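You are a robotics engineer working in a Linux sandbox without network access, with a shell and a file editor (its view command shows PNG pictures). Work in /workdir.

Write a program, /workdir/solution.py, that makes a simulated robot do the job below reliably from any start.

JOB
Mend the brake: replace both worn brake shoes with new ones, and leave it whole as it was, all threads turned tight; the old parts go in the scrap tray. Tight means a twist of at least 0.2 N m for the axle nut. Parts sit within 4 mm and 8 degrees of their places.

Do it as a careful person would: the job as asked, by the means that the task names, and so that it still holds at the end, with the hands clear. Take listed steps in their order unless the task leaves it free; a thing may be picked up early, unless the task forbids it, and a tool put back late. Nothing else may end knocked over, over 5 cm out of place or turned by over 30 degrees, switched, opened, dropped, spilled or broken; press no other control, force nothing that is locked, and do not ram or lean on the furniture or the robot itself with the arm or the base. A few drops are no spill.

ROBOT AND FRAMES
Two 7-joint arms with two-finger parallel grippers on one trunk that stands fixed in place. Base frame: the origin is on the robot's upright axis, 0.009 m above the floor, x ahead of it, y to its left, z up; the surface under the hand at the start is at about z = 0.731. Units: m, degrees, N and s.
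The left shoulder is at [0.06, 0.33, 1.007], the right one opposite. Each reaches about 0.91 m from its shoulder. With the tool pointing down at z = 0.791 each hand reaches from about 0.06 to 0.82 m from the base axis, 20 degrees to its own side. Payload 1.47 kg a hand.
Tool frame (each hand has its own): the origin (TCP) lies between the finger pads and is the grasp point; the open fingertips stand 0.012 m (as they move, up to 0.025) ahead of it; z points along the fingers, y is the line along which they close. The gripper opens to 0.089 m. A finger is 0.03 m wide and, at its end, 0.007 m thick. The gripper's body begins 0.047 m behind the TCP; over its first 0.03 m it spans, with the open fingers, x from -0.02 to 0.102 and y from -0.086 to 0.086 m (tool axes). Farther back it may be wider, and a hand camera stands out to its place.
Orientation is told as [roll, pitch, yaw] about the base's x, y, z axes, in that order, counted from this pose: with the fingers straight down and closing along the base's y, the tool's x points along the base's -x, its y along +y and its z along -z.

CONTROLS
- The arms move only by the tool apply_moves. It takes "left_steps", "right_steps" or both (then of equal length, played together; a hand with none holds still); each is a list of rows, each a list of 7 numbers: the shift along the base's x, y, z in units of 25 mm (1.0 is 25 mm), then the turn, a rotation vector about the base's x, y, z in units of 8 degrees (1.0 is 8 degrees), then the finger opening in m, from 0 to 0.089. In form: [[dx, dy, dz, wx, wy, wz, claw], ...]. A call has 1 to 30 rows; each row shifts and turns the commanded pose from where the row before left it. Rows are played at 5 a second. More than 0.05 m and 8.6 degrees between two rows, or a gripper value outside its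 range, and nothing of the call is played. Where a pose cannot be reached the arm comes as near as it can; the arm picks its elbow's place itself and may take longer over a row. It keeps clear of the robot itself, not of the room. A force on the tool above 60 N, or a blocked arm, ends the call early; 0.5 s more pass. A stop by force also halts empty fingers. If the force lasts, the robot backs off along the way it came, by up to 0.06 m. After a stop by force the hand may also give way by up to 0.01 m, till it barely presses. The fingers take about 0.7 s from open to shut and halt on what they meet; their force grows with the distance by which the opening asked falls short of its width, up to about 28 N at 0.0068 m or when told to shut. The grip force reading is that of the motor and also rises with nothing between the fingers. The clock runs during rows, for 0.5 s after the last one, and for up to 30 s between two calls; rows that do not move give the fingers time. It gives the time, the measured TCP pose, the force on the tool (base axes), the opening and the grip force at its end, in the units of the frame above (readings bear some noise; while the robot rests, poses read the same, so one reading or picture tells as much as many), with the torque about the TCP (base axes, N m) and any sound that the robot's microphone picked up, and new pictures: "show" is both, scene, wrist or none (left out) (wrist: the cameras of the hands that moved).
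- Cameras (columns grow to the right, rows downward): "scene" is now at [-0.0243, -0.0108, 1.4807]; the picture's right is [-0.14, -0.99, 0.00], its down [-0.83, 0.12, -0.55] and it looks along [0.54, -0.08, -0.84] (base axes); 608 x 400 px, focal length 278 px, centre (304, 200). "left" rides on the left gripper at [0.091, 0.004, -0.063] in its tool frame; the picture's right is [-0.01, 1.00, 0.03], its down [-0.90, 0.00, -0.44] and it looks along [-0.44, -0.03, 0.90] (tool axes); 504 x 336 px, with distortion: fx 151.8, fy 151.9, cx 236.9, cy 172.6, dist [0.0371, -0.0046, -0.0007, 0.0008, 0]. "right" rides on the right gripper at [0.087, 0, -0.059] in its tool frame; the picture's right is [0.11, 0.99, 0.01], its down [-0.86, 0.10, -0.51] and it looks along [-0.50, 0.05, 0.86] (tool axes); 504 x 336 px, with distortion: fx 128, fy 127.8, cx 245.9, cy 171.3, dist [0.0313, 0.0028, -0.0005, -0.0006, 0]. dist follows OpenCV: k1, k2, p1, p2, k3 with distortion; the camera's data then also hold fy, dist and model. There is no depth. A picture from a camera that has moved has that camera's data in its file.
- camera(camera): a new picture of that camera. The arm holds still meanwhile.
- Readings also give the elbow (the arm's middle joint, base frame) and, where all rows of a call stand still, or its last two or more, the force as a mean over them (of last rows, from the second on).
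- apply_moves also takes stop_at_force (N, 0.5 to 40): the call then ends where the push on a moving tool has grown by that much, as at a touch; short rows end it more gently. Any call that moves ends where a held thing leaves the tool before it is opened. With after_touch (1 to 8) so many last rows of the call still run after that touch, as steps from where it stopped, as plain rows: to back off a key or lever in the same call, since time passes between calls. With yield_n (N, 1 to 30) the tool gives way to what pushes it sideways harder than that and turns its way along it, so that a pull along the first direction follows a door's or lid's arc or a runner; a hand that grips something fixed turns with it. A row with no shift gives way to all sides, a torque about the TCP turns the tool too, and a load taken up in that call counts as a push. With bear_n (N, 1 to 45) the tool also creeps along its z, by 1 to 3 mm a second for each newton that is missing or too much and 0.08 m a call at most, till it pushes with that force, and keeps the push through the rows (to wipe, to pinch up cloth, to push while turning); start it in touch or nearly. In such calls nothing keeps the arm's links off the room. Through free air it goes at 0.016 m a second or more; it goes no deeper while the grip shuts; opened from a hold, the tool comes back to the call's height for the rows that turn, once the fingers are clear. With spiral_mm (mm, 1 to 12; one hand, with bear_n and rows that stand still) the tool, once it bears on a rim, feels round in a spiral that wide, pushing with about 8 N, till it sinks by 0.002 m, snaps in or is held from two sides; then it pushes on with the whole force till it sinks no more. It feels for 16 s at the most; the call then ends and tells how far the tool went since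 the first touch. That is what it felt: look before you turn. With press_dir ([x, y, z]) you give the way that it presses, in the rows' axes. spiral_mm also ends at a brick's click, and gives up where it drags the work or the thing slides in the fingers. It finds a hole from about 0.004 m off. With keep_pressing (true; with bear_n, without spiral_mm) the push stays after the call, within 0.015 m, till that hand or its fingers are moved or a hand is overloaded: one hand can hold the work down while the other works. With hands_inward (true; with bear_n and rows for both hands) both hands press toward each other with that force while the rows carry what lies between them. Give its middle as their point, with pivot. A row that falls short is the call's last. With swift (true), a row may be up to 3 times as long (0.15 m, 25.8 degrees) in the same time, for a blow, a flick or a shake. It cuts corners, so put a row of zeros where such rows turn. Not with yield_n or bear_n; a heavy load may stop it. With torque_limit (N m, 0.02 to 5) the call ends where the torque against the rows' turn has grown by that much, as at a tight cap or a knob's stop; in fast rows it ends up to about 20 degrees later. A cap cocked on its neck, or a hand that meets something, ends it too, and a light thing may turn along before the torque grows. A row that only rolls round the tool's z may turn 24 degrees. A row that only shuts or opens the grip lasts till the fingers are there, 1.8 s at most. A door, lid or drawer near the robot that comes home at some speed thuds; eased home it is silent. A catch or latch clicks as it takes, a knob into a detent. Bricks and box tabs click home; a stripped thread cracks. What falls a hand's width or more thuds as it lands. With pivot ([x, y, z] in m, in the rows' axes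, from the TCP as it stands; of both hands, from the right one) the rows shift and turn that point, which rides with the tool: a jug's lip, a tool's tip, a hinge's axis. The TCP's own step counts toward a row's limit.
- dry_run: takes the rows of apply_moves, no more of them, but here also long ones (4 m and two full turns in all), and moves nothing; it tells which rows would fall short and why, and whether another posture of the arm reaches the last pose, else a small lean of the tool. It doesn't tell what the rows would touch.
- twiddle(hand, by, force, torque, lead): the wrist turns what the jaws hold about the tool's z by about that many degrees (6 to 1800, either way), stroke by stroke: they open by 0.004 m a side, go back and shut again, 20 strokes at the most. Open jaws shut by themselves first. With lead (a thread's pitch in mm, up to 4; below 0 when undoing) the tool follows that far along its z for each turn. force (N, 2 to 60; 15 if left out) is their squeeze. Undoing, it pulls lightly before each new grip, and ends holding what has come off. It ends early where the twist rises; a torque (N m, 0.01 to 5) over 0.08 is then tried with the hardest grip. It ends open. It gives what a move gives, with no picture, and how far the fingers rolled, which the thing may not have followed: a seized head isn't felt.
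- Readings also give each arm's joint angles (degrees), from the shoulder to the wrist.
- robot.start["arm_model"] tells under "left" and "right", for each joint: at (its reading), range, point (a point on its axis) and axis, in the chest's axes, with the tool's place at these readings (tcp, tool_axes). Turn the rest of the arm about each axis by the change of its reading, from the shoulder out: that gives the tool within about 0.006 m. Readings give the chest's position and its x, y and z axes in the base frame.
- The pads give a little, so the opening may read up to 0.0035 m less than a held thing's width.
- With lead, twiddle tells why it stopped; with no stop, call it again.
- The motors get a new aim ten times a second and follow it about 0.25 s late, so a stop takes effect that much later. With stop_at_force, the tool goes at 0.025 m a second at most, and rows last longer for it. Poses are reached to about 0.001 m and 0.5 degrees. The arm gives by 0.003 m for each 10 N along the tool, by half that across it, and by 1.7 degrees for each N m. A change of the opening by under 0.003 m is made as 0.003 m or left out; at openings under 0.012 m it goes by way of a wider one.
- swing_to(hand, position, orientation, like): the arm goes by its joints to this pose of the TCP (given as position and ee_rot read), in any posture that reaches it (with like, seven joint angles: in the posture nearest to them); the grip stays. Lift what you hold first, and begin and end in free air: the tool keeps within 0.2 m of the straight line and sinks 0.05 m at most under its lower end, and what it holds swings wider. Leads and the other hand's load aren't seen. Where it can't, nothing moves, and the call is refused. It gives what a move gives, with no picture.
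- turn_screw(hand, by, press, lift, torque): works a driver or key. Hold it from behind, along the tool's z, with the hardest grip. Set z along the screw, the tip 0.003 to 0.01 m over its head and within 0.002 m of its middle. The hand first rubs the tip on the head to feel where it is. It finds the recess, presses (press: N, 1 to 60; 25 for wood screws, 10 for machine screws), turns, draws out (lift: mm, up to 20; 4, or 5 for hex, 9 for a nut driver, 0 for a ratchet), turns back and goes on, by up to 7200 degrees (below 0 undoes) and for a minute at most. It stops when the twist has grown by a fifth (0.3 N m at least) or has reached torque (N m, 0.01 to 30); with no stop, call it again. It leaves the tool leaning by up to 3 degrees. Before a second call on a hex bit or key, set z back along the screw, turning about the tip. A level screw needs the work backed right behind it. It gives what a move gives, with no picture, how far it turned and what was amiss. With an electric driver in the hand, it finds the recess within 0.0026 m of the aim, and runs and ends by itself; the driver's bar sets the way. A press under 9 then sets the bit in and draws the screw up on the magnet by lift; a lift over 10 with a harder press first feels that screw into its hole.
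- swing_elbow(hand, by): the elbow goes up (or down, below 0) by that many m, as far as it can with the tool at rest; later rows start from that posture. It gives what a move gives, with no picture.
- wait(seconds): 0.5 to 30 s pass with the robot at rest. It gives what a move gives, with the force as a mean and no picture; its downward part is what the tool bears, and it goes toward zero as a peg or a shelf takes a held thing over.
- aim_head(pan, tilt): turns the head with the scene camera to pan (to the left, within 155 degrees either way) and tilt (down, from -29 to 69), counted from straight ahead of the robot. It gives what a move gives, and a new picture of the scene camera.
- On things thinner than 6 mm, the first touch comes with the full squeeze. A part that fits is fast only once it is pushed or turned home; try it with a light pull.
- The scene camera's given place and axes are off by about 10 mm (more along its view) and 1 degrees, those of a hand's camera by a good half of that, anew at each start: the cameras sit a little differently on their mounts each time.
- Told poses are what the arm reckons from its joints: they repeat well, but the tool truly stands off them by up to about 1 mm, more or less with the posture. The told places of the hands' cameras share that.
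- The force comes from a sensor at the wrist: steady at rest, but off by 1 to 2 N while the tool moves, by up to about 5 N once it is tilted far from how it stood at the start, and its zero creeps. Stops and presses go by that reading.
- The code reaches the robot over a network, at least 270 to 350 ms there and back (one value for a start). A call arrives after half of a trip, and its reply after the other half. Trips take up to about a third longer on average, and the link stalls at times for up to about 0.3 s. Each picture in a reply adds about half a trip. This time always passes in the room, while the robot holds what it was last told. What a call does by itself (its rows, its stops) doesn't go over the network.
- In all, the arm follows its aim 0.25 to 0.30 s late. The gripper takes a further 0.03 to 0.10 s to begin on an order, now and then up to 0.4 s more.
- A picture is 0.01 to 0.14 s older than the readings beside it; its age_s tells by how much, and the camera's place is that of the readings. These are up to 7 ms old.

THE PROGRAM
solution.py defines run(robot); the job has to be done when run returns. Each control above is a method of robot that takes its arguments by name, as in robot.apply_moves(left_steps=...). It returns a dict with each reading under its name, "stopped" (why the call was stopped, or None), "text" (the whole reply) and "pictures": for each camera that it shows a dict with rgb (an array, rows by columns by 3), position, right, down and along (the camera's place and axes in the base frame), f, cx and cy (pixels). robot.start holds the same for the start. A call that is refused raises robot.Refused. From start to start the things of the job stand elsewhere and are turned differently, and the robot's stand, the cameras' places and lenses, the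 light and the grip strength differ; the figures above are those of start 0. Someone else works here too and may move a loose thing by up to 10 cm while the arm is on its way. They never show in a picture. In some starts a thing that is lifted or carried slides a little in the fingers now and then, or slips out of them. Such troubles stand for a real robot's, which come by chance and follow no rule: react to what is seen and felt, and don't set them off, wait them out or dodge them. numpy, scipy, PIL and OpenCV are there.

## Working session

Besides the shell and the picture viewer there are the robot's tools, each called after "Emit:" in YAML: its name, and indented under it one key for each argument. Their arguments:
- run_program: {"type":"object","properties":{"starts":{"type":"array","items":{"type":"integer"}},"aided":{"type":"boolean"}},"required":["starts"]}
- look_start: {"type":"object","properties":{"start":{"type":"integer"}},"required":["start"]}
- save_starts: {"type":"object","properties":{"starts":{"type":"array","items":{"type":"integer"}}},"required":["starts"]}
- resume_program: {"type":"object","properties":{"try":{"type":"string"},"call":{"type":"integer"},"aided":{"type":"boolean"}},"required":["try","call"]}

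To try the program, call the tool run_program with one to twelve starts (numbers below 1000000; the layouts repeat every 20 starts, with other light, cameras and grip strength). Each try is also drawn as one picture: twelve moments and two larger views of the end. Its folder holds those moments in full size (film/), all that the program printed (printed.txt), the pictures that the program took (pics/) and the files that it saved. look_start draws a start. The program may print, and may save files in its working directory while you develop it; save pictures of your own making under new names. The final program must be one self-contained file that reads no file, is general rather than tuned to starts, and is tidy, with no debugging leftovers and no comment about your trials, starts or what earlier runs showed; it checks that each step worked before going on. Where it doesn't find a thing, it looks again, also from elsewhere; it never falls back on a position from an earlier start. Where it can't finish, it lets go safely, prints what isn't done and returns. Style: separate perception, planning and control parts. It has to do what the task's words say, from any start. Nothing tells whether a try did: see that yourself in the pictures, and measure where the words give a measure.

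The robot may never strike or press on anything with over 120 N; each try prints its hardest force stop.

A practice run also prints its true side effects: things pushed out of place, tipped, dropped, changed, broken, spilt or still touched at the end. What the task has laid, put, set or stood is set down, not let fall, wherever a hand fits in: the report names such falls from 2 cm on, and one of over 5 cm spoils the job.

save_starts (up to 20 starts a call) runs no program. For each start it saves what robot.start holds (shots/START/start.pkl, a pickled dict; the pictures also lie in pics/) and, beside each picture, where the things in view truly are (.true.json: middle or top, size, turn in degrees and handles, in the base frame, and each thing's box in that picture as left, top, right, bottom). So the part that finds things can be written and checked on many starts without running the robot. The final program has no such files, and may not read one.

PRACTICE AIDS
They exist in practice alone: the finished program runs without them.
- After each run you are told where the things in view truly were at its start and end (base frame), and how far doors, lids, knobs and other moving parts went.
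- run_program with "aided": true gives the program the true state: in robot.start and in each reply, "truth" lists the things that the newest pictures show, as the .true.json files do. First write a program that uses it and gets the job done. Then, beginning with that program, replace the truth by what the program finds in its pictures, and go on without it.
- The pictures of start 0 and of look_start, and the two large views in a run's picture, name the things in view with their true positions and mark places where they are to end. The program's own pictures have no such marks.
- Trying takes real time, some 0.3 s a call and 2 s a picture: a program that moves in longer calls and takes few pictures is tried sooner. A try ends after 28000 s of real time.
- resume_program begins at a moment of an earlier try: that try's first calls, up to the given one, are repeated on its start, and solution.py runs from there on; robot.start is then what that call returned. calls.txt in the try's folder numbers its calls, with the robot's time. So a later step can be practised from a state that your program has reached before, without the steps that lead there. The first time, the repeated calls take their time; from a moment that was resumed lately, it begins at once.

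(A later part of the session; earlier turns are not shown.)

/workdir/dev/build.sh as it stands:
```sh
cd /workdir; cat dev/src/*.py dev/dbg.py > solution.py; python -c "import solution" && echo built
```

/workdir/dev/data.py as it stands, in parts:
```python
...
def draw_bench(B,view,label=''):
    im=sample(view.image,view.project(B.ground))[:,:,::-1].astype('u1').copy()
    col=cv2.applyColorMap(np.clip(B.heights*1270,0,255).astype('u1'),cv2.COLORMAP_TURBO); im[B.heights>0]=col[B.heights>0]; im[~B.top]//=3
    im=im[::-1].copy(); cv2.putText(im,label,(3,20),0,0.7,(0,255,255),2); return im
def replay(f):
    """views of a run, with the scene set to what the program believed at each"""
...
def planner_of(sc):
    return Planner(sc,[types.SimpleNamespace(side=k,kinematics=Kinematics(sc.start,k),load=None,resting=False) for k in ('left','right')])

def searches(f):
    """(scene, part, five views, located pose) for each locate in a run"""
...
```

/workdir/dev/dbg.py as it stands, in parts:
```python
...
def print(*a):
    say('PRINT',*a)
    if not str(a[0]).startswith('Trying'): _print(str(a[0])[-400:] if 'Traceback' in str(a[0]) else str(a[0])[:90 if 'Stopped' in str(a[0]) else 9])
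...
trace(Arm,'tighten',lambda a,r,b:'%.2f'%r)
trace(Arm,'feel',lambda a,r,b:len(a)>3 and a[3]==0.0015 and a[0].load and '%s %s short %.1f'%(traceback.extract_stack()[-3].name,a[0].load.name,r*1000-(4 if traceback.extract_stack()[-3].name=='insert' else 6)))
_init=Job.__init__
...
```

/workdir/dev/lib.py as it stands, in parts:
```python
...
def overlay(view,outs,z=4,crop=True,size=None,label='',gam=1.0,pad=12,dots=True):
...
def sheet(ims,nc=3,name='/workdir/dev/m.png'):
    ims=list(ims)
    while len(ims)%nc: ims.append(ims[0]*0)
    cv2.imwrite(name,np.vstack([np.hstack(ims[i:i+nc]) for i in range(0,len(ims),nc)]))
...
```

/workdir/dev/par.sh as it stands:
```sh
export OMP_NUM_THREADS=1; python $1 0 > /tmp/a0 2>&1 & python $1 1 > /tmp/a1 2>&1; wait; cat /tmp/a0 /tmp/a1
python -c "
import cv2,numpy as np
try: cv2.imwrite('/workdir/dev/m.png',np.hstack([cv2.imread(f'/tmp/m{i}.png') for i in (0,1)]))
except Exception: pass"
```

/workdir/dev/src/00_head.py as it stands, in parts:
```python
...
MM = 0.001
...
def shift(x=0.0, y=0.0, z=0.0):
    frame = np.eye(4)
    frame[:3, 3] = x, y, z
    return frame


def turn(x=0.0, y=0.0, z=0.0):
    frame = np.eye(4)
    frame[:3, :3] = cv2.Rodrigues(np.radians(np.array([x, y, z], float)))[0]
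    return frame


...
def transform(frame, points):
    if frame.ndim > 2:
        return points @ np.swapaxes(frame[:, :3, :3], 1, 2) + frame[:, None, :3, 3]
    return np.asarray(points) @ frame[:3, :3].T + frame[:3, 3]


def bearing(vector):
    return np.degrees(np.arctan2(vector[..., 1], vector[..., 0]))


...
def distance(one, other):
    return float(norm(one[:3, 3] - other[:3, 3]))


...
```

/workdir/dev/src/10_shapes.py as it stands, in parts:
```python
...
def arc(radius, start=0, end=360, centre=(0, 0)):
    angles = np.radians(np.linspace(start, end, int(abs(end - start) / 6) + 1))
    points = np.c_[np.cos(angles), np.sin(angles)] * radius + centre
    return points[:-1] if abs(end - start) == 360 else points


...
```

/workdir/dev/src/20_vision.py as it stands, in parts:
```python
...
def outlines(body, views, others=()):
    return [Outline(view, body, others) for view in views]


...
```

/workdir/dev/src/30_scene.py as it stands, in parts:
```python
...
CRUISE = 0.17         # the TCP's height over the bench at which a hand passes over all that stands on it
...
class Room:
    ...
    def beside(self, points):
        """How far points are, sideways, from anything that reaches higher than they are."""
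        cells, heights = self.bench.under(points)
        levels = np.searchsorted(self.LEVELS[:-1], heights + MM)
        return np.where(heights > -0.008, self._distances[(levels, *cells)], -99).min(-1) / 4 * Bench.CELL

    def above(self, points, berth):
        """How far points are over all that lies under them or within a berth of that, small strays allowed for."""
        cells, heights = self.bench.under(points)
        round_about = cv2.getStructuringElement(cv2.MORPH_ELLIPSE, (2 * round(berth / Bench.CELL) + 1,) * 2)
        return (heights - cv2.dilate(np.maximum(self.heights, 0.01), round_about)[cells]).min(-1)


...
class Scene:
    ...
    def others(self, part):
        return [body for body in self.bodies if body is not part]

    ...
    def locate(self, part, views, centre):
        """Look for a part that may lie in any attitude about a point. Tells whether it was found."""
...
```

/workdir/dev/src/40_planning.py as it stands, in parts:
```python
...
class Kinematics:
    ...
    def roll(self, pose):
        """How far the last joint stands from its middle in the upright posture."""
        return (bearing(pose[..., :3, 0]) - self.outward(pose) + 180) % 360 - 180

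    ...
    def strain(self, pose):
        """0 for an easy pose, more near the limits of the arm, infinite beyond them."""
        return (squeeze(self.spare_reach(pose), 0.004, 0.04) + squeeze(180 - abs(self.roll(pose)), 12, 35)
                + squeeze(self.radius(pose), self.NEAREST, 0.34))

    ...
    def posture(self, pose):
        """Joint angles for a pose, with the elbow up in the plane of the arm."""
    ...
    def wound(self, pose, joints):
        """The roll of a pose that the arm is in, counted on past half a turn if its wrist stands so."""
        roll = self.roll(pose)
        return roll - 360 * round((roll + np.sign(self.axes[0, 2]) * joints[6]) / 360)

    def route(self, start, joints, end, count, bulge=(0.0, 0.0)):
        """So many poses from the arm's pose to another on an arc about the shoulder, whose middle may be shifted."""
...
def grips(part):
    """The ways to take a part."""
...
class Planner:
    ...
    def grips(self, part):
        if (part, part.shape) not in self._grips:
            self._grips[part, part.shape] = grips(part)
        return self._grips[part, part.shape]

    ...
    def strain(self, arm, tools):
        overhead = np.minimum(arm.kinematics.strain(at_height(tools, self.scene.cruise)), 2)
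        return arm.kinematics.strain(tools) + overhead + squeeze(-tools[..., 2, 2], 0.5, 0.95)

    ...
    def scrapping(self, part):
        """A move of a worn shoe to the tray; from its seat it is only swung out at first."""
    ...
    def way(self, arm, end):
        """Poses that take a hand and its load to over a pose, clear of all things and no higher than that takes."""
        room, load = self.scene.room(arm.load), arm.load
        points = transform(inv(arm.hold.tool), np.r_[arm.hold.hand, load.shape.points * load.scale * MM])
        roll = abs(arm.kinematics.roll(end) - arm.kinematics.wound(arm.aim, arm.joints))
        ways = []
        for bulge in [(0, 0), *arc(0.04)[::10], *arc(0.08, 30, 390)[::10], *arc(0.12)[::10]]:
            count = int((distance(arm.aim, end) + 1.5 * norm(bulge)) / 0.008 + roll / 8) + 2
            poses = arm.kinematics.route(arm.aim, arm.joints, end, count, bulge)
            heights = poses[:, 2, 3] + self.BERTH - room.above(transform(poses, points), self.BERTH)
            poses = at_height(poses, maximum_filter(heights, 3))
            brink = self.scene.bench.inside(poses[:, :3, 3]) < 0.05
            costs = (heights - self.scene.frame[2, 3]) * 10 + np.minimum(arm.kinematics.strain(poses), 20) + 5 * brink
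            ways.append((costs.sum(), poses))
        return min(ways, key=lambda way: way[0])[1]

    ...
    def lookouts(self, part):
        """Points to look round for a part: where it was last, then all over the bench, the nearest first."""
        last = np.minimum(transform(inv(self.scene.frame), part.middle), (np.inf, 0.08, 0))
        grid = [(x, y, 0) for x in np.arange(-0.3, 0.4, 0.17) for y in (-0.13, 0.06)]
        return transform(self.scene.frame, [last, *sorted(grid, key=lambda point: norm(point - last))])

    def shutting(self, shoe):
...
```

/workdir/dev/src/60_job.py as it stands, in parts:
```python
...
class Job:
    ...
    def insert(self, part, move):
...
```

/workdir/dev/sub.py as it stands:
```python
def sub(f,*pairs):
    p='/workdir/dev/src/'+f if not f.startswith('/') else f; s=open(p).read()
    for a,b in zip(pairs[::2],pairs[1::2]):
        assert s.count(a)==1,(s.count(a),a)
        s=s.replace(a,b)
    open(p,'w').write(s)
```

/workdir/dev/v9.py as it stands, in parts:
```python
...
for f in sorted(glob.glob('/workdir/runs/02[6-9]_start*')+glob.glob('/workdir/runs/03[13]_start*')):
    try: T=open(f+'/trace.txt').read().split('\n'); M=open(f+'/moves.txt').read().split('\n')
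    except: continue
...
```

```bash
cd /workdir/dev; cat lib.py | head -12; cat > v10.py <<'EOF'
from data import *
for f in sorted(glob.glob('/workdir/runs/036_start*'))[int(sys.argv[1])::2]:
    M={int(l.split()[0]):l for l in open(f+'/moves.txt') if l.strip()}
    out=[]; prev=None
    for S,v in replay(f):
        if v.tag.endswith('pick_up'): prev=v.tool@shift(z=0.028)
        elif v.e['load'] and prev is not None:
            P=planner_of(S); arm=[a for a in P.arms if a.side==v.e['cam']][0]; part=[p for p in S.parts if p.name==v.e['load']][0]
            tool=inv(part.pose)@v.tool
            g=min(grips(part),key=lambda g:abs(g.tool-tool).sum()); arm.load,arm.hold,arm.aim=part,g,prev; arm.joints=arm.kinematics.posture(prev)
            t=time.time(); w=P.way(arm,v.tool); dt=time.time()-t
            low=transform(w@inv(g.tool),part.shape.points*part.scale*MM)[...,2].min(1)-S.frame[2,3]
            out.append('%s %d/%d'%(part.name[:6],low.max()*1000,norm(np.diff(w[:,:3,3],axis=0),axis=1).sum()*100)); prev=None
    print(f[-7:],*out,'%.1fs'%dt,sep=' | ')
EOF
bash par.sh v10.py
```

```text
import glob,pickle,sys,time
for _f in sorted(glob.glob('/workdir/dev/src/*.py')): exec(compile(open(_f).read(),_f,'exec'),globals())
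np.set_printoptions(precision=2,suppress=True,linewidth=170)
def overlay(view,outs,z=4,crop=True,size=None,label='',gam=1.0,pad=12,dots=True):
    pts=np.vstack([o.pixels() for o in outs]) if outs else np.zeros((0,2))
    H,W=view.image.shape[:2]
    if crop and len(pts):
        c=(pts.min(0)+pts.max(0))/2; h=(pts.max(0)-pts.min(0)).max()/2+pad
        size=size or 500; z=size/(2*h); o0=c-h; wh=(size,size)
    else:
        o0=np.zeros(2); wh=(int(W*z),int(H*z))
        if size: z=size/W; wh=(size,size)
start60 | axle n 132/22 | washer 132/22 | drum 131/27 | return 125/34 | 0.2s
start62 | axle n 129/21 | washer 129/22 | drum 129/32 | return 123/41 | worn l 69/23 | worn r 129/30 | new ri 25/7 | new ri 69/22 | new le 124/36 | return 123/44 | drum 129/33 | washer 129/22 | axle n 129/22 | 0.2s
start64 | axle n 132/22 | washer 132/27 | drum 132/26 | return 125/34 | worn l 70/13 | worn r 132/47 | new ri 70/23 | new le 25/4 | new le 132/29 | return 125/33 | drum 132/27 | washer 132/28 | axle n 132/24 | 0.2s
start66 | axle n 128/21 | washer 128/33 | drum 128/24 | return 122/33 | worn l 69/13 | worn r 128/40 | new ri 69/18 | new le 128/36 | return 122/33 | drum 128/24 | washer 128/32 | axle n 128/24 | 0.1s
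start68 | axle n 133/22 | washer 133/27 | drum 133/26 | return 126/32 | worn l 71/14 | worn r 133/47 | new ri 25/8 | new ri 71/25 | new le 43/9 | new le 133/35 | return 126/32 | drum 133/27 | washer 133/27 | axle n 133/22 | 0.1s
start70 | axle n 130/20 | washer 130/32 | drum 130/26 | return 124/31 | worn l 124/20 | worn r 130/39 | new ri 70/19 | new le 65/13 | new le 130/32 | return 124/31 | drum 130/27 | washer 130/29 | axle n 130/23 | 0.1s
start61 | axle n 132/22 | washer 132/26 | drum 132/25 | return 126/36 | worn l 71/22 | worn r 132/38 | new ri 71/31 | new le 132/37 | return 126/36 | drum 132/26 | washer 132/25 | axle n 132/24 | 0.2s
start63 | axle n 40/8 | washer 129/24 | drum 129/24 | return 124/19 | worn l 69/23 | worn r 129/37 | new ri 38/10 | new ri 69/27 | new le 129/37 | return 124/20 | drum 129/25 | washer 129/25 | axle n 129/24 | 0.1s
start65 | axle n 125/20 | washer 125/21 | drum 125/33 | return 118/36 | worn l 67/23 | worn r 124/28 | new ri 67/17 | new le 72/42 | return 118/35 | drum 125/33 | washer 125/21 | axle n 125/21 | axle n 95/30 | axle n 125/22 | 0.1s
start67 | axle n 130/24 | washer 130/21 | drum 130/26 | return 123/34 | worn l 70/14 | worn r 130/46 | new ri 70/23 | new le 28/10 | new le 27/8 | new le 130/35 | return 123/33 | drum 130/26 | washer 130/22 | axle n 130/24 | 0.2s
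start69 | axle n 127/20 | washer 127/23 | drum 127/32 | return 121/32 | worn l 68/25 | worn r 127/30 | new ri 68/26 | new le 127/34 | return 121/33 | drum 127/33 | washer 127/22 | axle n 127/27 | 0.1s
start71 | axle n 131/23 | washer 131/29 | drum 131/26 | return 125/32 | worn l 70/23 | worn r 86/31 | new ri 25/9 | new ri 70/22 | new le 131/39 | return 125/33 | drum 131/26 | washer 131/29 | axle n 131/23 | 0.1s
```

```bash
cd /workdir/dev; python - <<'EOF'
from sub import sub
sub('40_planning.py','''            costs = (heights - self.scene.frame[2, 3]) * 10 + np.minimum(arm.kinematics.strain(poses), 20) + 5 * brink
            ways.append((costs.sum(), poses))
''','''            risks = ((heights - self.scene.frame[2, 3]) / 0.09) ** 2 + 8 * brink
            ways.append((risks.sum() + np.minimum(arm.kinematics.strain(poses), 30).sum(), poses))
''')
EOF
bash par.sh v10.py
```

```text
start60 | axle n 132/24 | washer 132/27 | drum 131/28 | return 125/36 | 0.1s
start62 | axle n 129/34 | washer 129/26 | drum 129/32 | return 123/41 | worn l 69/23 | worn r 129/32 | new ri 25/7 | new ri 69/22 | new le 71/32 | return 123/44 | drum 129/33 | washer 129/26 | axle n 129/26 | 0.1s
start64 | axle n 132/23 | washer 132/35 | drum 132/28 | return 132/35 | worn l 70/13 | worn r 132/47 | new ri 70/23 | new le 25/4 | new le 132/31 | return 132/35 | drum 132/29 | washer 132/29 | axle n 132/34 | 0.2s
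start66 | axle n 128/32 | washer 128/34 | drum 128/24 | return 122/33 | worn l 69/13 | worn r 128/40 | new ri 69/18 | new le 128/36 | return 122/33 | drum 128/26 | washer 128/33 | axle n 128/26 | 0.2s
start68 | axle n 133/25 | washer 133/34 | drum 133/26 | return 126/32 | worn l 71/14 | worn r 133/47 | new ri 25/8 | new ri 71/25 | new le 43/9 | new le 133/39 | return 126/34 | drum 133/29 | washer 133/33 | axle n 133/26 | 0.1s
start70 | axle n 130/24 | washer 130/31 | drum 130/26 | return 123/31 | worn l 70/19 | worn r 130/39 | new ri 70/19 | new le 42/10 | new le 130/42 | return 123/31 | drum 130/27 | washer 130/29 | axle n 130/26 | 0.2s
start61 | axle n 132/33 | washer 132/30 | drum 132/25 | return 126/37 | worn l 71/22 | worn r 132/39 | new ri 71/31 | new le 132/37 | return 126/37 | drum 132/26 | washer 132/30 | axle n 132/32 | 0.2s
start63 | axle n 40/8 | washer 129/27 | drum 129/24 | return 123/27 | worn l 69/23 | worn r 129/39 | new ri 38/10 | new ri 69/27 | new le 129/45 | return 123/27 | drum 129/32 | washer 129/27 | axle n 129/34 | 0.1s
start65 | axle n 125/25 | washer 125/28 | drum 125/33 | return 118/37 | worn l 67/23 | worn r 124/30 | new ri 67/17 | new le 72/42 | return 118/38 | drum 125/34 | washer 125/29 | axle n 125/25 | axle n 37/32 | axle n 125/26 | 0.2s
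start67 | axle n 130/25 | washer 130/25 | drum 130/26 | return 123/33 | worn l 70/14 | worn r 70/44 | new ri 70/23 | new le 28/10 | new le 27/8 | new le 130/47 | return 123/36 | drum 130/31 | washer 130/26 | axle n 130/25 | 0.1s
start69 | axle n 127/27 | washer 127/27 | drum 127/32 | return 120/33 | worn l 68/25 | worn r 127/33 | new ri 68/27 | new le 127/43 | return 120/33 | drum 127/33 | washer 127/27 | axle n 127/35 | 0.2s
start71 | axle n 131/33 | washer 131/29 | drum 131/26 | return 125/36 | worn l 70/23 | worn r 96/39 | new ri 25/9 | new ri 70/22 | new le 131/39 | return 124/35 | drum 131/30 | washer 131/31 | axle n 131/26 | 0.2s
```

```bash
cd /workdir/dev; python - <<'EOF'
from sub import sub
sub('40_planning.py','''        ways = []
        for bulge in [(0, 0), *arc(0.04)[::10], *arc(0.08, 30, 390)[::10], *arc(0.12)[::10]]:
            count = int((distance(arm.aim, end) + 1.5 * norm(bulge)) / 0.008 + roll / 8) + 2
            poses = arm.kinematics.route(arm.aim, arm.joints, end, count, bulge)
''','''        aside, ways = turn(z=bearing((end - arm.aim)[:3, 3]))[:2, 1], []
        for bulge in np.linspace(-0.15, 0.15, 11):
            count = int(np.hypot(distance(arm.aim, end), 2.2 * bulge) / 0.008 + roll / 8) + 2
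            poses = arm.kinematics.route(arm.aim, arm.joints, end, count, bulge * aside)
''')
EOF
grep -n 'def way' -A18 src/40_planning.py; bash par.sh v10.py
```

```text
336:    def way(self, arm, end):
337-        """Poses that take a hand and its load to over a pose, clear of all things and no higher than that takes."""
338-        room, load = self.scene.room(arm.load), arm.load
339-        points = transform(inv(arm.hold.tool), np.r_[arm.hold.hand, load.shape.points * load.scale * MM])
340-        roll = abs(arm.kinematics.roll(end) - arm.kinematics.wound(arm.aim, arm.joints))
341-        aside, ways = turn(z=bearing((end - arm.aim)[:3, 3]))[:2, 1], []
342-        for bulge in np.linspace(-0.15, 0.15, 11):
343-            count = int(np.hypot(distance(arm.aim, end), 2.2 * bulge) / 0.008 + roll / 8) + 2
344-            poses = arm.kinematics.route(arm.aim, arm.joints, end, count, bulge * aside)
345-            heights = poses[:, 2, 3] + self.BERTH - room.above(transform(poses, points), self.BERTH)
346-            poses = at_height(poses, maximum_filter(heights, 3))
347-            brink = self.scene.bench.inside(poses[:, :3, 3]) < 0.05
348-            risks = ((heights - self.scene.frame[2, 3]) / 0.09) ** 2 + 8 * brink
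349-            ways.append((risks.sum() + np.minimum(arm.kinematics.strain(poses), 30).sum(), poses))
350-        return min(ways, key=lambda way: way[0])[1]
351-
352-    def sounding(self, arm):
353-        """A pose in which the fingertips, at the opening that is returned with it, touch a free place of the bench."""
354-        nut, room = self.scene.nut, self.scene.room(None)
start60 | axle n 132/37 | washer 132/35 | drum 131/30 | return 125/44 | 0.1s
start62 | axle n 129/33 | washer 129/24 | drum 129/34 | return 123/41 | worn l 69/23 | worn r 129/37 | new ri 25/7 | new ri 69/22 | new le 124/44 | return 123/44 | drum 129/38 | washer 129/36 | axle n 129/36 | 0.1s
start64 | axle n 132/37 | washer 132/39 | drum 132/26 | return 132/41 | worn l 70/13 | worn r 132/58 | new ri 70/23 | new le 25/4 | new le 132/34 | return 132/38 | drum 131/41 | washer 132/28 | axle n 132/41 | 0.1s
start66 | axle n 128/21 | washer 128/35 | drum 128/24 | return 122/41 | worn l 69/13 | worn r 128/42 | new ri 69/18 | new le 128/40 | return 122/35 | drum 128/26 | washer 128/42 | axle n 128/31 | 0.1s
start68 | axle n 133/41 | washer 133/30 | drum 133/26 | return 126/37 | worn l 71/14 | worn r 133/47 | new ri 208/53 | new ri 71/25 | new le 25/9 | new le 127/48 | return 126/36 | drum 133/27 | washer 133/30 | axle n 133/41 | 0.1s
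start70 | axle n 130/36 | washer 130/31 | drum 130/28 | return 124/37 | worn l 124/20 | worn r 130/44 | new ri 70/19 | new le 42/9 | new le 130/50 | return 124/32 | drum 130/27 | washer 130/36 | axle n 130/39 | 0.1s
start61 | axle n 132/23 | washer 132/26 | drum 132/25 | return 125/41 | worn l 71/23 | worn r 126/50 | new ri 71/31 | new le 132/37 | return 126/37 | drum 132/29 | washer 132/38 | axle n 132/43 | 0.1s
start63 | axle n 40/8 | washer 129/24 | drum 129/24 | return 124/19 | worn l 69/23 | worn r 129/51 | new ri 208/39 | new ri 69/28 | new le 129/50 | return 124/20 | drum 129/27 | washer 129/41 | axle n 129/44 | 0.1s
start65 | axle n 125/32 | washer 125/36 | drum 125/34 | return 118/44 | worn l 67/23 | worn r 125/34 | new ri 67/17 | new le 119/48 | return 119/39 | drum 125/42 | washer 125/40 | axle n 125/42 | axle n 64/34 | axle n 125/23 | 0.1s
start67 | axle n 130/24 | washer 130/23 | drum 130/26 | return 130/47 | worn l 70/14 | worn r 130/57 | new ri 70/23 | new le 28/10 | new le 27/8 | new le 130/50 | return 130/40 | drum 130/45 | washer 130/38 | axle n 130/36 | 0.1s
start69 | axle n 127/26 | washer 127/25 | drum 127/34 | return 121/35 | worn l 68/25 | worn r 127/33 | new ri 68/30 | new le 127/48 | return 121/39 | drum 127/42 | washer 127/24 | axle n 127/40 | 0.1s
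start71 | axle n 131/24 | washer 131/39 | drum 131/26 | return 125/36 | worn l 70/23 | worn r 125/41 | new ri 25/9 | new ri 70/22 | new le 131/42 | return 125/36 | drum 131/28 | washer 131/29 | axle n 131/41 | 0.1s
```

```bash
cd /workdir/dev; python - <<'EOF'
from sub import sub
sub('40_planning.py','''            risks = ((heights - self.scene.frame[2, 3]) / 0.09) ** 2 + 8 * brink
            ways.append((risks.sum() + np.minimum(arm.kinematics.strain(poses), 30).sum(), poses))
''','''            risks = ((heights - self.scene.frame[2, 3]) / 0.09) ** 2 + 8 * brink + arm.kinematics.strain(poses)
            lengths = norm(np.gradient(poses[:, :3, 3], axis=0), axis=1) + roll * MM / count
            ways.append((np.minimum(risks, 30) @ lengths, poses))
''','''np.hypot(distance(arm.aim, end), 2.2 * bulge)''','''np.hypot(distance(arm.aim, end), 2.5 * bulge)''')
EOF
bash par.sh v10.py
```

```text
start60 | axle n 132/22 | washer 132/35 | drum 131/27 | return 125/43 | 0.1s
start62 | axle n 129/32 | washer 129/24 | drum 129/32 | return 123/40 | worn l 69/23 | worn r 129/37 | new ri 25/7 | new ri 69/23 | new le 103/40 | return 123/44 | drum 129/33 | washer 129/23 | axle n 129/23 | 0.1s
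start64 | axle n 132/22 | washer 132/29 | drum 132/27 | return 125/33 | worn l 70/13 | worn r 132/58 | new ri 70/23 | new le 25/4 | new le 132/34 | return 125/33 | drum 132/27 | washer 132/28 | axle n 132/24 | 0.1s
start66 | axle n 128/21 | washer 128/33 | drum 128/24 | return 122/35 | worn l 69/13 | worn r 128/40 | new ri 69/18 | new le 128/36 | return 122/35 | drum 128/24 | washer 128/35 | axle n 128/27 | 0.1s
start68 | axle n 133/26 | washer 133/30 | drum 133/26 | return 126/32 | worn l 71/14 | worn r 133/48 | new ri 133/50 | new ri 71/25 | new le 25/9 | new le 127/50 | return 126/32 | drum 133/27 | washer 133/30 | axle n 133/24 | 0.1s
start70 | axle n 130/20 | washer 130/31 | drum 130/26 | return 124/37 | worn l 124/20 | worn r 130/44 | new ri 70/19 | new le 42/9 | new le 130/50 | return 124/32 | drum 130/27 | washer 130/36 | axle n 130/24 | 0.1s
start61 | axle n 132/23 | washer 132/26 | drum 132/25 | return 126/37 | worn l 71/23 | worn r 126/51 | new ri 71/31 | new le 132/37 | return 126/37 | drum 132/26 | washer 132/29 | axle n 132/32 | 0.1s
start63 | axle n 40/8 | washer 129/24 | drum 129/24 | return 124/19 | worn l 69/23 | worn r 129/52 | new ri 25/7 | new ri 69/28 | new le 129/46 | return 124/20 | drum 129/25 | washer 129/25 | axle n 129/34 | 0.1s
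start65 | axle n 125/26 | washer 125/23 | drum 124/32 | return 119/41 | worn l 67/23 | worn r 125/34 | new ri 67/17 | new le 119/47 | return 118/41 | drum 125/33 | washer 125/26 | axle n 125/36 | axle n 65/33 | axle n 125/22 | 0.1s
start67 | axle n 130/24 | washer 130/21 | drum 130/26 | return 123/38 | worn l 70/14 | worn r 130/57 | new ri 70/23 | new le 28/10 | new le 27/8 | new le 130/44 | return 123/33 | drum 130/26 | washer 130/22 | axle n 130/25 | 0.1s
start69 | axle n 127/20 | washer 127/23 | drum 127/32 | return 121/39 | worn l 68/25 | worn r 127/33 | new ri 68/26 | new le 127/48 | return 121/35 | drum 127/33 | washer 127/24 | axle n 127/16 | 0.1s
start71 | axle n 131/24 | washer 131/31 | drum 131/26 | return 125/39 | worn l 70/23 | worn r 125/41 | new ri 25/9 | new ri 70/22 | new le 131/41 | return 125/39 | drum 131/26 | washer 131/29 | axle n 131/23 | 0.1s
```

```bash
cd /workdir/dev; python - <<'EOF'
from sub import sub
sub('40_planning.py','''            risks = ((heights - self.scene.frame[2, 3]) / 0.09) ** 2 + 8 * brink + arm.kinematics.strain(poses)
            lengths = norm(np.gradient(poses[:, :3, 3], axis=0), axis=1) + roll * MM / count
            ways.append((np.minimum(risks, 30) @ lengths, poses))
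''','''            risks = (heights - self.scene.frame[2, 3]) * 10 + 5 * brink
            lengths = norm(np.gradient(poses[:, :3, 3], axis=0), axis=1) + roll * MM / count
            ways.append((risks @ lengths + np.minimum(arm.kinematics.strain(poses), 5).max() / 10, poses))
''','''np.linspace(-0.15, 0.15, 11)''','''np.linspace(-0.12, 0.12, 9)''')
EOF
bash par.sh v10.py
```

```text
start60 | axle n 132/22 | washer 132/22 | drum 131/27 | return 125/35 | 0.1s
start62 | axle n 129/21 | washer 129/22 | drum 129/32 | return 123/40 | worn l 69/23 | worn r 129/30 | new ri 25/7 | new ri 69/22 | new le 103/40 | return 123/41 | drum 129/33 | washer 129/23 | axle n 129/22 | 0.1s
start64 | axle n 132/22 | washer 132/27 | drum 132/26 | return 125/33 | worn l 70/13 | worn r 132/46 | new ri 70/23 | new le 25/4 | new le 132/29 | return 125/32 | drum 132/27 | washer 132/28 | axle n 132/24 | 0.1s
start66 | axle n 128/21 | washer 128/33 | drum 128/24 | return 122/35 | worn l 69/13 | worn r 128/40 | new ri 69/18 | new le 128/36 | return 122/35 | drum 128/24 | washer 128/32 | axle n 128/21 | 0.1s
start68 | axle n 133/22 | washer 133/27 | drum 133/26 | return 126/32 | worn l 71/14 | worn r 133/48 | new ri 148/47 | new ri 71/25 | new le 25/9 | new le 133/35 | return 126/32 | drum 133/27 | washer 133/27 | axle n 133/22 | 0.1s
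start70 | axle n 130/20 | washer 130/31 | drum 130/26 | return 124/31 | worn l 124/20 | worn r 130/39 | new ri 70/19 | new le 42/9 | new le 130/32 | return 124/32 | drum 130/27 | washer 130/29 | axle n 130/23 | 0.1s
start61 | axle n 132/22 | washer 132/26 | drum 132/25 | return 126/37 | worn l 71/23 | worn r 132/38 | new ri 71/31 | new le 132/37 | return 126/37 | drum 132/26 | washer 132/26 | axle n 132/22 | 0.1s
start63 | axle n 40/8 | washer 129/24 | drum 129/24 | return 124/19 | worn l 69/23 | worn r 129/37 | new ri 25/7 | new ri 69/28 | new le 129/41 | return 124/20 | drum 129/25 | washer 129/24 | axle n 129/23 | 0.1s
start65 | axle n 125/20 | washer 125/21 | drum 124/32 | return 119/39 | worn l 67/23 | worn r 124/28 | new ri 67/17 | new le 119/34 | return 119/37 | drum 125/33 | washer 125/21 | axle n 125/21 | axle n 65/33 | axle n 125/22 | 0.1s
start67 | axle n 130/24 | washer 130/21 | drum 130/26 | return 124/33 | worn l 70/14 | worn r 130/46 | new ri 70/23 | new le 28/10 | new le 27/8 | new le 130/35 | return 123/33 | drum 130/26 | washer 130/22 | axle n 130/24 | 0.1s
start69 | axle n 127/20 | washer 127/23 | drum 127/32 | return 121/32 | worn l 68/25 | worn r 127/30 | new ri 68/26 | new le 127/39 | return 121/32 | drum 127/33 | washer 127/22 | axle n 127/13 | 0.1s
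start71 | axle n 131/23 | washer 131/28 | drum 131/26 | return 125/35 | worn l 70/23 | worn r 125/41 | new ri 25/9 | new ri 70/22 | new le 131/41 | return 125/36 | drum 131/26 | washer 131/29 | axle n 131/23 | 0.1s
```

```bash
cd /workdir/dev; cat > v11.py <<'EOF'
from data import *
f='/workdir/runs/036_start68'; prev=None
for S,v in replay(f):
    if v.tag.endswith('pick_up'): prev=v.tool@shift(z=0.028)
    elif v.e['load']=='new right shoe' and prev is not None:
        P=planner_of(S); arm=[a for a in P.arms if a.side==v.e['cam']][0]; part=[p for p in S.parts if p.name==v.e['load']][0]
        tool=inv(part.pose)@v.tool
        g=min(grips(part),key=lambda g:abs(g.tool-tool).sum()); arm.load,arm.hold,arm.aim=part,g,prev; arm.joints=arm.kinematics.posture(prev)
        K=arm.kinematics; print(v.e['n'],prev[:3,3],v.tool[:3,3],K.roll(prev),K.roll(v.tool),K.wound(prev,arm.joints),arm.joints)
        w=P.way(arm,v.tool); print(K.strain(w),w[:,2,3]); break
EOF
python v11.py; grep '^2[23][0-9] ' ../runs/036_start68/moves.txt | cut -c1-170 | head -12
```

```text
232 [ 0.67 -0.22  0.78] [ 0.69 -0.19  0.81] 21.203656843749087 138.9305922806691 21.203656843749087 [ 10.46  40.72  -0.    89.71  -0.21  49.57 -21.03]
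[0. 0. 0. 0. 0. 0. 0. 0. 0. 0. 0. 0. 0. 0. 0. 0. 0. 0. 0. 0. 0. 0. 0. 0. 0. 0. 0. 0. 0. 0. 0. 0. 0. 0. 0. 0. 0. 0. 0. 0. 0. 0. 0. 0. 0. 0. 0. 0. 0. 0. 0. 0. 0. 0.] [0.81 0.81 0.81 0.81 0.81 0.81 0.81 0.81 0.81 0.81 0.81 0.81 0.81 0.81 0.81 0.81 0.81 0.81 0.81 0.81 0.81 0.81 0.81 0.81 0.81 0.81 0.81 0.81 0.81 0.81 0.81 0.81 0.81
 0.81 0.81 0.81 0.81 0.81 0.81 0.81 0.81 0.81 0.81 0.81 0.81 0.81 0.81 0.81 0.93 0.93 0.93 0.9  0.81 0.81]
220 send/travel/swing swing_to r rows 0 aim [ 667.9 -218.7  913.1] pos [ 668.  -220.   912.9] rot [0.0, 0.1, -148.4] J [ 10  31   0  83   0  66 -21] F [0.2, 0.4, 0.1] w 0
221 look_from/grip/_play apply_moves r rows 2 aim [ 667.9 -218.7  913.1] pos [ 667.8 -218.7  912.8] rot [0.0, 0.1, -148.4] J [ 10  31   0  83   0  66 -21] F [0.6, 0.5, 0.
223 feel/move/_play apply_moves r rows 21 aim [ 667.7 -218.6  813. ] pos [ 667.4 -218.2  812.4] rot [0.0, 0.1, -148.4] J [ 10  38   0  89   0  53 -21] F [0.5, 0.6, 0.1] w
225 pick_up/move/_play apply_moves r rows 1 aim [ 668.2 -218.6  812.3] pos [ 668.5 -218.2  811.7] rot [0.1, 0.1, -148.4] J [ 10  38   0  89   0  52 -21] F [0.4, 0.5, 0.1]
226 feel/move/_play apply_moves r rows 10 aim [ 668.2 -218.6  784.3] pos [ 668.2 -218.3  782.8] rot [0.0, 0.1, -148.4] J [ 10  41   0  90   0  49 -21] F [0.5, 0.7, -0.2] 
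227 pick_up/move/_play apply_moves r rows 1 aim [ 668.2 -218.6  785.8] pos [ 668.2 -218.4  785.8] rot [0.1, 0.1, -148.4] J [ 10  41   0  90   0  50 -21] F [0.3, 0.5, 0.0]
228 take/grip/_play apply_moves r rows 2 aim [ 668.2 -218.6  785.8] pos [ 668.1 -218.5  785.5] rot [0.1, 0.1, -148.4] J [ 10  41   0  90   0  49 -21] F [0.5, 0.5, 0.1] w 
229 feel/move/_play apply_moves r rows 5 aim [ 668.2 -218.6  809.6] pos [ 668.5 -218.7  808.6] rot [0.1, 0.2, -148.4] J [ 10  38   0  89   0  52 -21] F [0.3, 0.6, -0.5] w
230 bring/move/_play apply_moves r rows 30 aim [ 690.7 -187.1  809.6] pos [ 703.  -188.3  808.1] rot [-0.3, 0.0, -42.8] J [   0   49   19   74  -17   60 -116] F [0.3, 0.3
231 bring/move/_play apply_moves r rows 3 aim [ 690.7 -187.1  809.6] pos [ 691.  -187.4  808.9] rot [-0.2, 0.0, -28.2] J [  -3   47   22   78  -19   59 -129] F [0.6, 0.4,
233 set_down/move/_play apply_moves r rows 1 aim [ 689.7 -188.4  809.6] pos [ 690.7 -188.6  808.5] rot [1.2, 0.2, -28.0] J [  -4   46   23   80  -18   57 -130] F [0.6, 0.
234 feel/move/_play apply_moves r rows 4 aim [ 689.7 -188.4  792.7] pos [ 690.4 -188.9  791.4] rot [1.1, 0.2, -28.0] J [  -4   48   23   80  -19   55 -129] F [0.4, 0.5, -
```

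```bash
cd /workdir/dev; python - <<'EOF'
from sub import sub
sub('40_planning.py','''            risks = (heights - self.scene.frame[2, 3]) * 10 + 5 * brink
''','''            risks = (poses[:, 2, 3] - self.scene.frame[2, 3]) * 10 + 5 * brink
''')
EOF
cat >> v11.py <<'EOF'
room=S.room(part); points = transform(inv(arm.hold.tool), np.r_[arm.hold.hand, part.shape.points * part.scale * MM])
for b in (-.06,-.03,0,.03,.06):
    poses=K.route(prev,arm.joints,v.tool,20,b*turn(z=bearing((v.tool-prev)[:3,3]))[:2,1]); print(b,poses[:,2,3]+0.015-room.above(transform(poses,points),0.015))
EOF
python v11.py
```

```text
232 [ 0.67 -0.22  0.78] [ 0.69 -0.19  0.81] 21.203656843749087 138.9305922806691 21.203656843749087 [ 10.46  40.72  -0.    89.71  -0.21  49.57 -21.03]
[0. 0. 0. 0. 0. 0. 0. 0. 0. 0. 0. 0. 0. 0. 0. 0. 0. 0. 0. 0. 0. 0. 0. 0. 0. 0. 0. 0. 0. 0. 0. 0. 0. 0. 0. 0. 0. 0. 0. 0. 0. 0. 0. 0. 0. 0. 0. 0. 0. 0. 0. 0. 0. 0.] [0.81 0.81 0.81 0.81 0.81 0.81 0.81 0.81 0.81 0.81 0.81 0.81 0.81 0.81 0.81 0.81 0.81 0.81 0.81 0.81 0.81 0.81 0.81 0.81 0.81 0.81 0.81 0.81 0.81 0.81 0.81 0.81 0.81
 0.81 0.81 0.81 0.81 0.81 0.81 0.81 0.81 0.81 0.81 0.81 0.81 0.81 0.81 0.81 0.93 0.93 0.93 0.9  0.81 0.81]
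-0.06 [0.81 0.87 0.81 0.81 1.   1.   1.   1.   1.   1.   1.   1.   1.   0.99 0.99 0.91 0.81 0.81 0.81 0.81]
-0.03 [0.81 0.87 0.81 0.81 0.81 0.81 1.   1.   1.   1.   1.   1.   1.   1.   1.   0.99 0.99 0.81 0.81 0.81]
0 [0.81 0.81 0.81 0.81 0.81 0.81 0.81 0.81 0.81 0.81 1.   1.   1.   1.   1.   1.   0.99 0.92 0.81 0.81]
0.03 [0.81 0.81 0.81 0.81 0.81 0.81 0.81 0.81 0.81 0.81 0.81 0.81 0.81 0.81 0.81 1.   1.   0.99 0.81 0.81]
0.06 [0.81 0.81 0.81 0.81 0.81 0.81 0.81 0.81 0.81 0.81 0.81 0.81 0.81 0.81 0.81 0.81 1.   0.99 0.81 0.81]
```

```bash
cd /workdir/dev; python - <<'EOF'
from sub import sub
sub('40_planning.py','''        aside, ways = turn(z=bearing((end - arm.aim)[:3, 3]))[:2, 1], []
        for bulge in np.linspace(-0.12, 0.12, 9):
            count = int(np.hypot(distance(arm.aim, end), 2.5 * bulge) / 0.008 + roll / 8) + 2
            poses = arm.kinematics.route(arm.aim, arm.joints, end, count, bulge * aside)
''','''        ways = []
        for bulge in [(0, 0), *arc(0.04)[::6], *arc(0.09, 18, 378)[::6]]:
            count = int((distance(arm.aim, end) + 1.5 * norm(bulge)) / 0.008 + roll / 8) + 2
            poses = arm.kinematics.route(arm.aim, arm.joints, end, count, bulge)
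''')
EOF
bash par.sh v10.py
```

```text
start60 | axle n 132/22 | washer 132/22 | drum 131/27 | return 125/38 | 0.2s
start62 | axle n 129/22 | washer 129/22 | drum 129/32 | return 123/39 | worn l 69/23 | worn r 129/30 | new ri 25/7 | new ri 69/22 | new le 84/29 | return 123/39 | drum 129/33 | washer 129/23 | axle n 129/22 | 0.1s
start64 | axle n 132/22 | washer 132/27 | drum 132/26 | return 125/33 | worn l 70/13 | worn r 70/43 | new ri 70/23 | new le 25/4 | new le 132/31 | return 125/33 | drum 132/26 | washer 132/28 | axle n 132/24 | 0.2s
start66 | axle n 128/21 | washer 128/33 | drum 128/24 | return 122/34 | worn l 69/13 | worn r 128/38 | new ri 69/18 | new le 128/35 | return 122/33 | drum 128/24 | washer 128/32 | axle n 128/21 | 0.2s
start68 | axle n 133/22 | washer 133/28 | drum 133/26 | return 126/32 | worn l 71/14 | worn r 133/44 | new ri 25/8 | new ri 71/25 | new le 25/9 | new le 133/36 | return 126/32 | drum 133/26 | washer 133/26 | axle n 133/22 | 0.1s
start70 | axle n 130/20 | washer 130/31 | drum 130/26 | return 124/31 | worn l 70/12 | worn r 130/39 | new ri 70/19 | new le 42/10 | new le 130/33 | return 124/31 | drum 130/26 | washer 130/30 | axle n 130/23 | 0.2s
start61 | axle n 132/22 | washer 132/26 | drum 132/25 | return 126/38 | worn l 71/22 | worn r 71/35 | new ri 71/30 | new le 132/33 | return 126/35 | drum 132/25 | washer 132/26 | axle n 132/22 | 0.3s
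start63 | axle n 40/8 | washer 129/24 | drum 129/24 | return 123/21 | worn l 69/23 | worn r 69/32 | new ri 38/10 | new ri 69/27 | new le 129/35 | return 123/21 | drum 129/25 | washer 129/25 | axle n 129/22 | 0.2s
start65 | axle n 125/20 | washer 125/21 | drum 125/32 | return 118/39 | worn l 67/22 | worn r 124/28 | new ri 67/17 | new le 72/31 | return 118/37 | drum 125/33 | washer 125/22 | axle n 125/21 | axle n 39/28 | axle n 125/22 | 0.1s
start67 | axle n 130/24 | washer 130/22 | drum 130/25 | return 123/33 | worn l 70/14 | worn r 70/43 | new ri 70/24 | new le 28/10 | new le 27/8 | new le 130/35 | return 123/33 | drum 130/26 | washer 130/22 | axle n 130/24 | 0.1s
start69 | axle n 127/20 | washer 127/22 | drum 127/32 | return 121/32 | worn l 68/25 | worn r 127/30 | new ri 68/26 | new le 127/32 | return 121/33 | drum 127/32 | washer 127/22 | axle n 127/15 | 0.2s
start71 | axle n 131/23 | washer 131/28 | drum 131/27 | return 124/34 | worn l 70/23 | worn r 86/32 | new ri 25/9 | new ri 70/21 | new le 131/35 | return 124/33 | drum 131/26 | washer 131/30 | axle n 131/23 | 0.2s
```

```bash
cd /workdir/dev; cat > v11.py <<'EOF'
from data import *
f='/workdir/runs/036_start60'
true=np.array([0.68,0.08,0.763])
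for S,p,views,got in searches(f):
    c=np.mean([v.tool[:3,3] for v in views],0); l=transform(inv(S.frame),c); t=transform(inv(S.frame),true)
    print(l,t)
    if l[1]>0.03 and abs(l[0]-t[0])<0.1:
        room=S.room(p)
        ring=np.insert(arc(0.11),2,0.19,1)
        print([ (round(y,2),room.beside(transform(S.frame@shift(t[0],y),ring))) for y in np.arange(0,0.3,0.04)])
        pose=p.pose; ok=S.locate(p,views,transform(S.frame,(l[0],0.22,0))); print(ok,p.middle-true,p.pose[2,2])
        sheet([overlay(v,outlines(p,[v],S.others(p)),size=250) for v in views]+[draw_bench(S.bench,views[0])],3)
        if ok:
            try: m=planner_of(S).scrapping(p); print(m.cost,m.arm.side,m.stopover)
            except Trouble as e: print(e)
        p.pose=pose
EOF
python v11.py
```

```text
[-0.04 -0.03  0.17] [-0.08  0.19  0.03]
[0.04 0.06 0.17] [-0.08  0.19  0.03]
[-0.13  0.06  0.17] [-0.08  0.19  0.03]
[(np.float64(0.0), np.float64(0.0775)), (np.float64(0.04), np.float64(0.048125)), (np.float64(0.08), np.float64(0.01375)), (np.float64(0.12), np.float64(-0.013125)), (np.float64(0.16), np.float64(-0.035)), (np.float64(0.2), np.float64(-0.051875000000000004)), (np.float64(0.24), np.float64(-0.065625)), (np.float64(0.28), np.float64(-0.075625))]
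False [-0.23 -0.04  0.11] 0.9999923845803576Traceback (most recent call last):
  File "/workdir/dev/v11.py", line 12, in <module>
    sheet([overlay(v,outlines(p,[v],S.others(p)),size=250) for v in views]+[draw_bench(S.bench,views[0])],3)
    ~~~~~^^^^^^^^^^^^^^^^^^^^^^^^^^^^^^^^^^^^^^^^^^^^^^^^^^^^^^^^^^^^^^^^^^^^^^^^^^^^^^^^^^^^^^^^^^^^^^^^^^^
  File "/workdir/dev/lib.py", line 24, in sheet
    cv2.imwrite(name,np.vstack([np.hstack(ims[i:i+nc]) for i in range(0,len(ims),nc)]))
                                ~~~~~~~~~^^^^^^^^^^^^^
    return _nx.concatenate(arrs, 1, dtype=dtype, casting=casting)
           ~~~~~~~~~~~~~~~^^^^^^^^^^^^^^^^^^^^^^^^^^^^^^^^^^^^^^^
ValueError: all the input array dimensions except for the concatenation axis must match exactly, but along dimension 0, the array at index 0 has size 250 and the array at index 2 has size 270
```

```bash
cd /workdir/dev; python - <<'EOF'
from sub import sub
sub('40_planning.py','''        last = np.minimum(transform(inv(self.scene.frame), part.middle), (np.inf, 0.08, 0))
        grid = [(x, y, 0) for x in np.arange(-0.3, 0.4, 0.17) for y in (-0.13, 0.06)]
        return transform(self.scene.frame, [last, *sorted(grid, key=lambda point: norm(point - last))])
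''','''        frame, room = self.scene.frame, self.scene.room(part)
        sweep = np.insert(arc(0.11), 2, CRUISE + 0.02, 1)

        def with_room(x, y):
            while y > 0 and room.beside(transform(frame @ shift(x, y), sweep)) < 0.01:
                y -= 0.01
            return transform(frame, (x, y, 0))

        last = with_room(*transform(inv(frame), part.middle)[:2])
        grid = [with_room(x, y) for x in np.arange(-0.3, 0.4, 0.17) for y in (-0.14, 0.02, 0.18)]
        return [last, *sorted(grid, key=lambda point: norm(point - last))]
''')
EOF
cat > v11.py <<'EOF'
from data import *
seen=set()
for f in sorted(glob.glob('/workdir/runs/0[23][689]_start*')+glob.glob('/workdir/runs/031_start*'))[::-1]:
    s=int(f.split('start')[1])%20
    if s in seen: continue
    try:
        for S,v in replay(f):
            if S.tray and v.e['n']>60: break
        L=transform(inv(S.frame),np.array(planner_of(S).lookouts(S.nut)))
    except Exception as e: print(f,e); continue
    seen.add(s)
    print(s,[[int(round(y*100)) for y in sorted(L[abs(L[:,0]-x)<0.001,1])[1:]] for x in np.arange(-0.3,0.4,0.17)])
EOF
python v11.py
```

```text
11 [[2, 16], [2, 10], [2, 6], [2, 18], [0, 18]]
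10 [[2, 18], [2, 5], [2, 6], [2, 7], [0, 18]]
9 [[2, 15], [2, 10], [2, 13], [2, 18], [0, 16]]
8 [[2, 18], [2, 6], [2, 8], [2, 14], [0, 18]]
7 [[2, 18], [2, 13], [2, 15], [2, 17], [0, 18]]
6 [[2, 18], [2, 11], [2, 14], [2, 18], [0, 18]]
5 [[2, 18], [2, 13], [2, 16], [2, 18], [0, 18]]
4 [[2, 18], [2, 13], [2, 8], [2, 18], [0, 18]]
3 [[2, 18], [2, 13], [2, 14], [2, 16], [0, 18]]
2 [[2, 18], [2, 13], [2, 10], [2, 7], [0, 18]]
1 [[2, 11], [2, 10], [2, 14], [0, 18], [0, 18]]
0 [[2, 18], [2, 12], [2, 8], [2, 12], [0, 18]]
13 [[2, 18], [2, 13], [2, 12], [2, 14], [0, 18]]
12 [[2, 18], [2, 7], [2, 11], [2, 15], [0, 18]]
19 [[2, 13], [2, 7], [2, 6], [2, 8], [0, 18]]
18 [[2, 18], [2, 11], [2, 14], [2, 18], [0, 18]]
17 [[2, 18], [2, 11], [2, 8], [2, 6], [0, 18]]
16 [[2, 18], [2, 13], [2, 11], [2, 11], [0, 18]]
15 [[2, 18], [2, 6], [2, 7], [0, 8], [0, 16]]
14 [[2, 15], [2, 14], [2, 12], [2, 18], [0, 18]]
```

```bash
cd /workdir; python - <<'EOF'
s=open('dev/dbg.py').read()
s=s.replace("name=='insert' else 6)))","name=='lower' else 6)))\ntrace(Arm,'seek',lambda a,r,b:'%s %s'%(r,a[0].pose[:3,3]*1000))")
open('dev/dbg.py','w').write(s)
EOF
bash dev/build.sh; df -h /workdir | tail -1; du -sh runs
```

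```text
built
/dev/vda        252G  7.5G   74G  10% /
5.9G	runs
```

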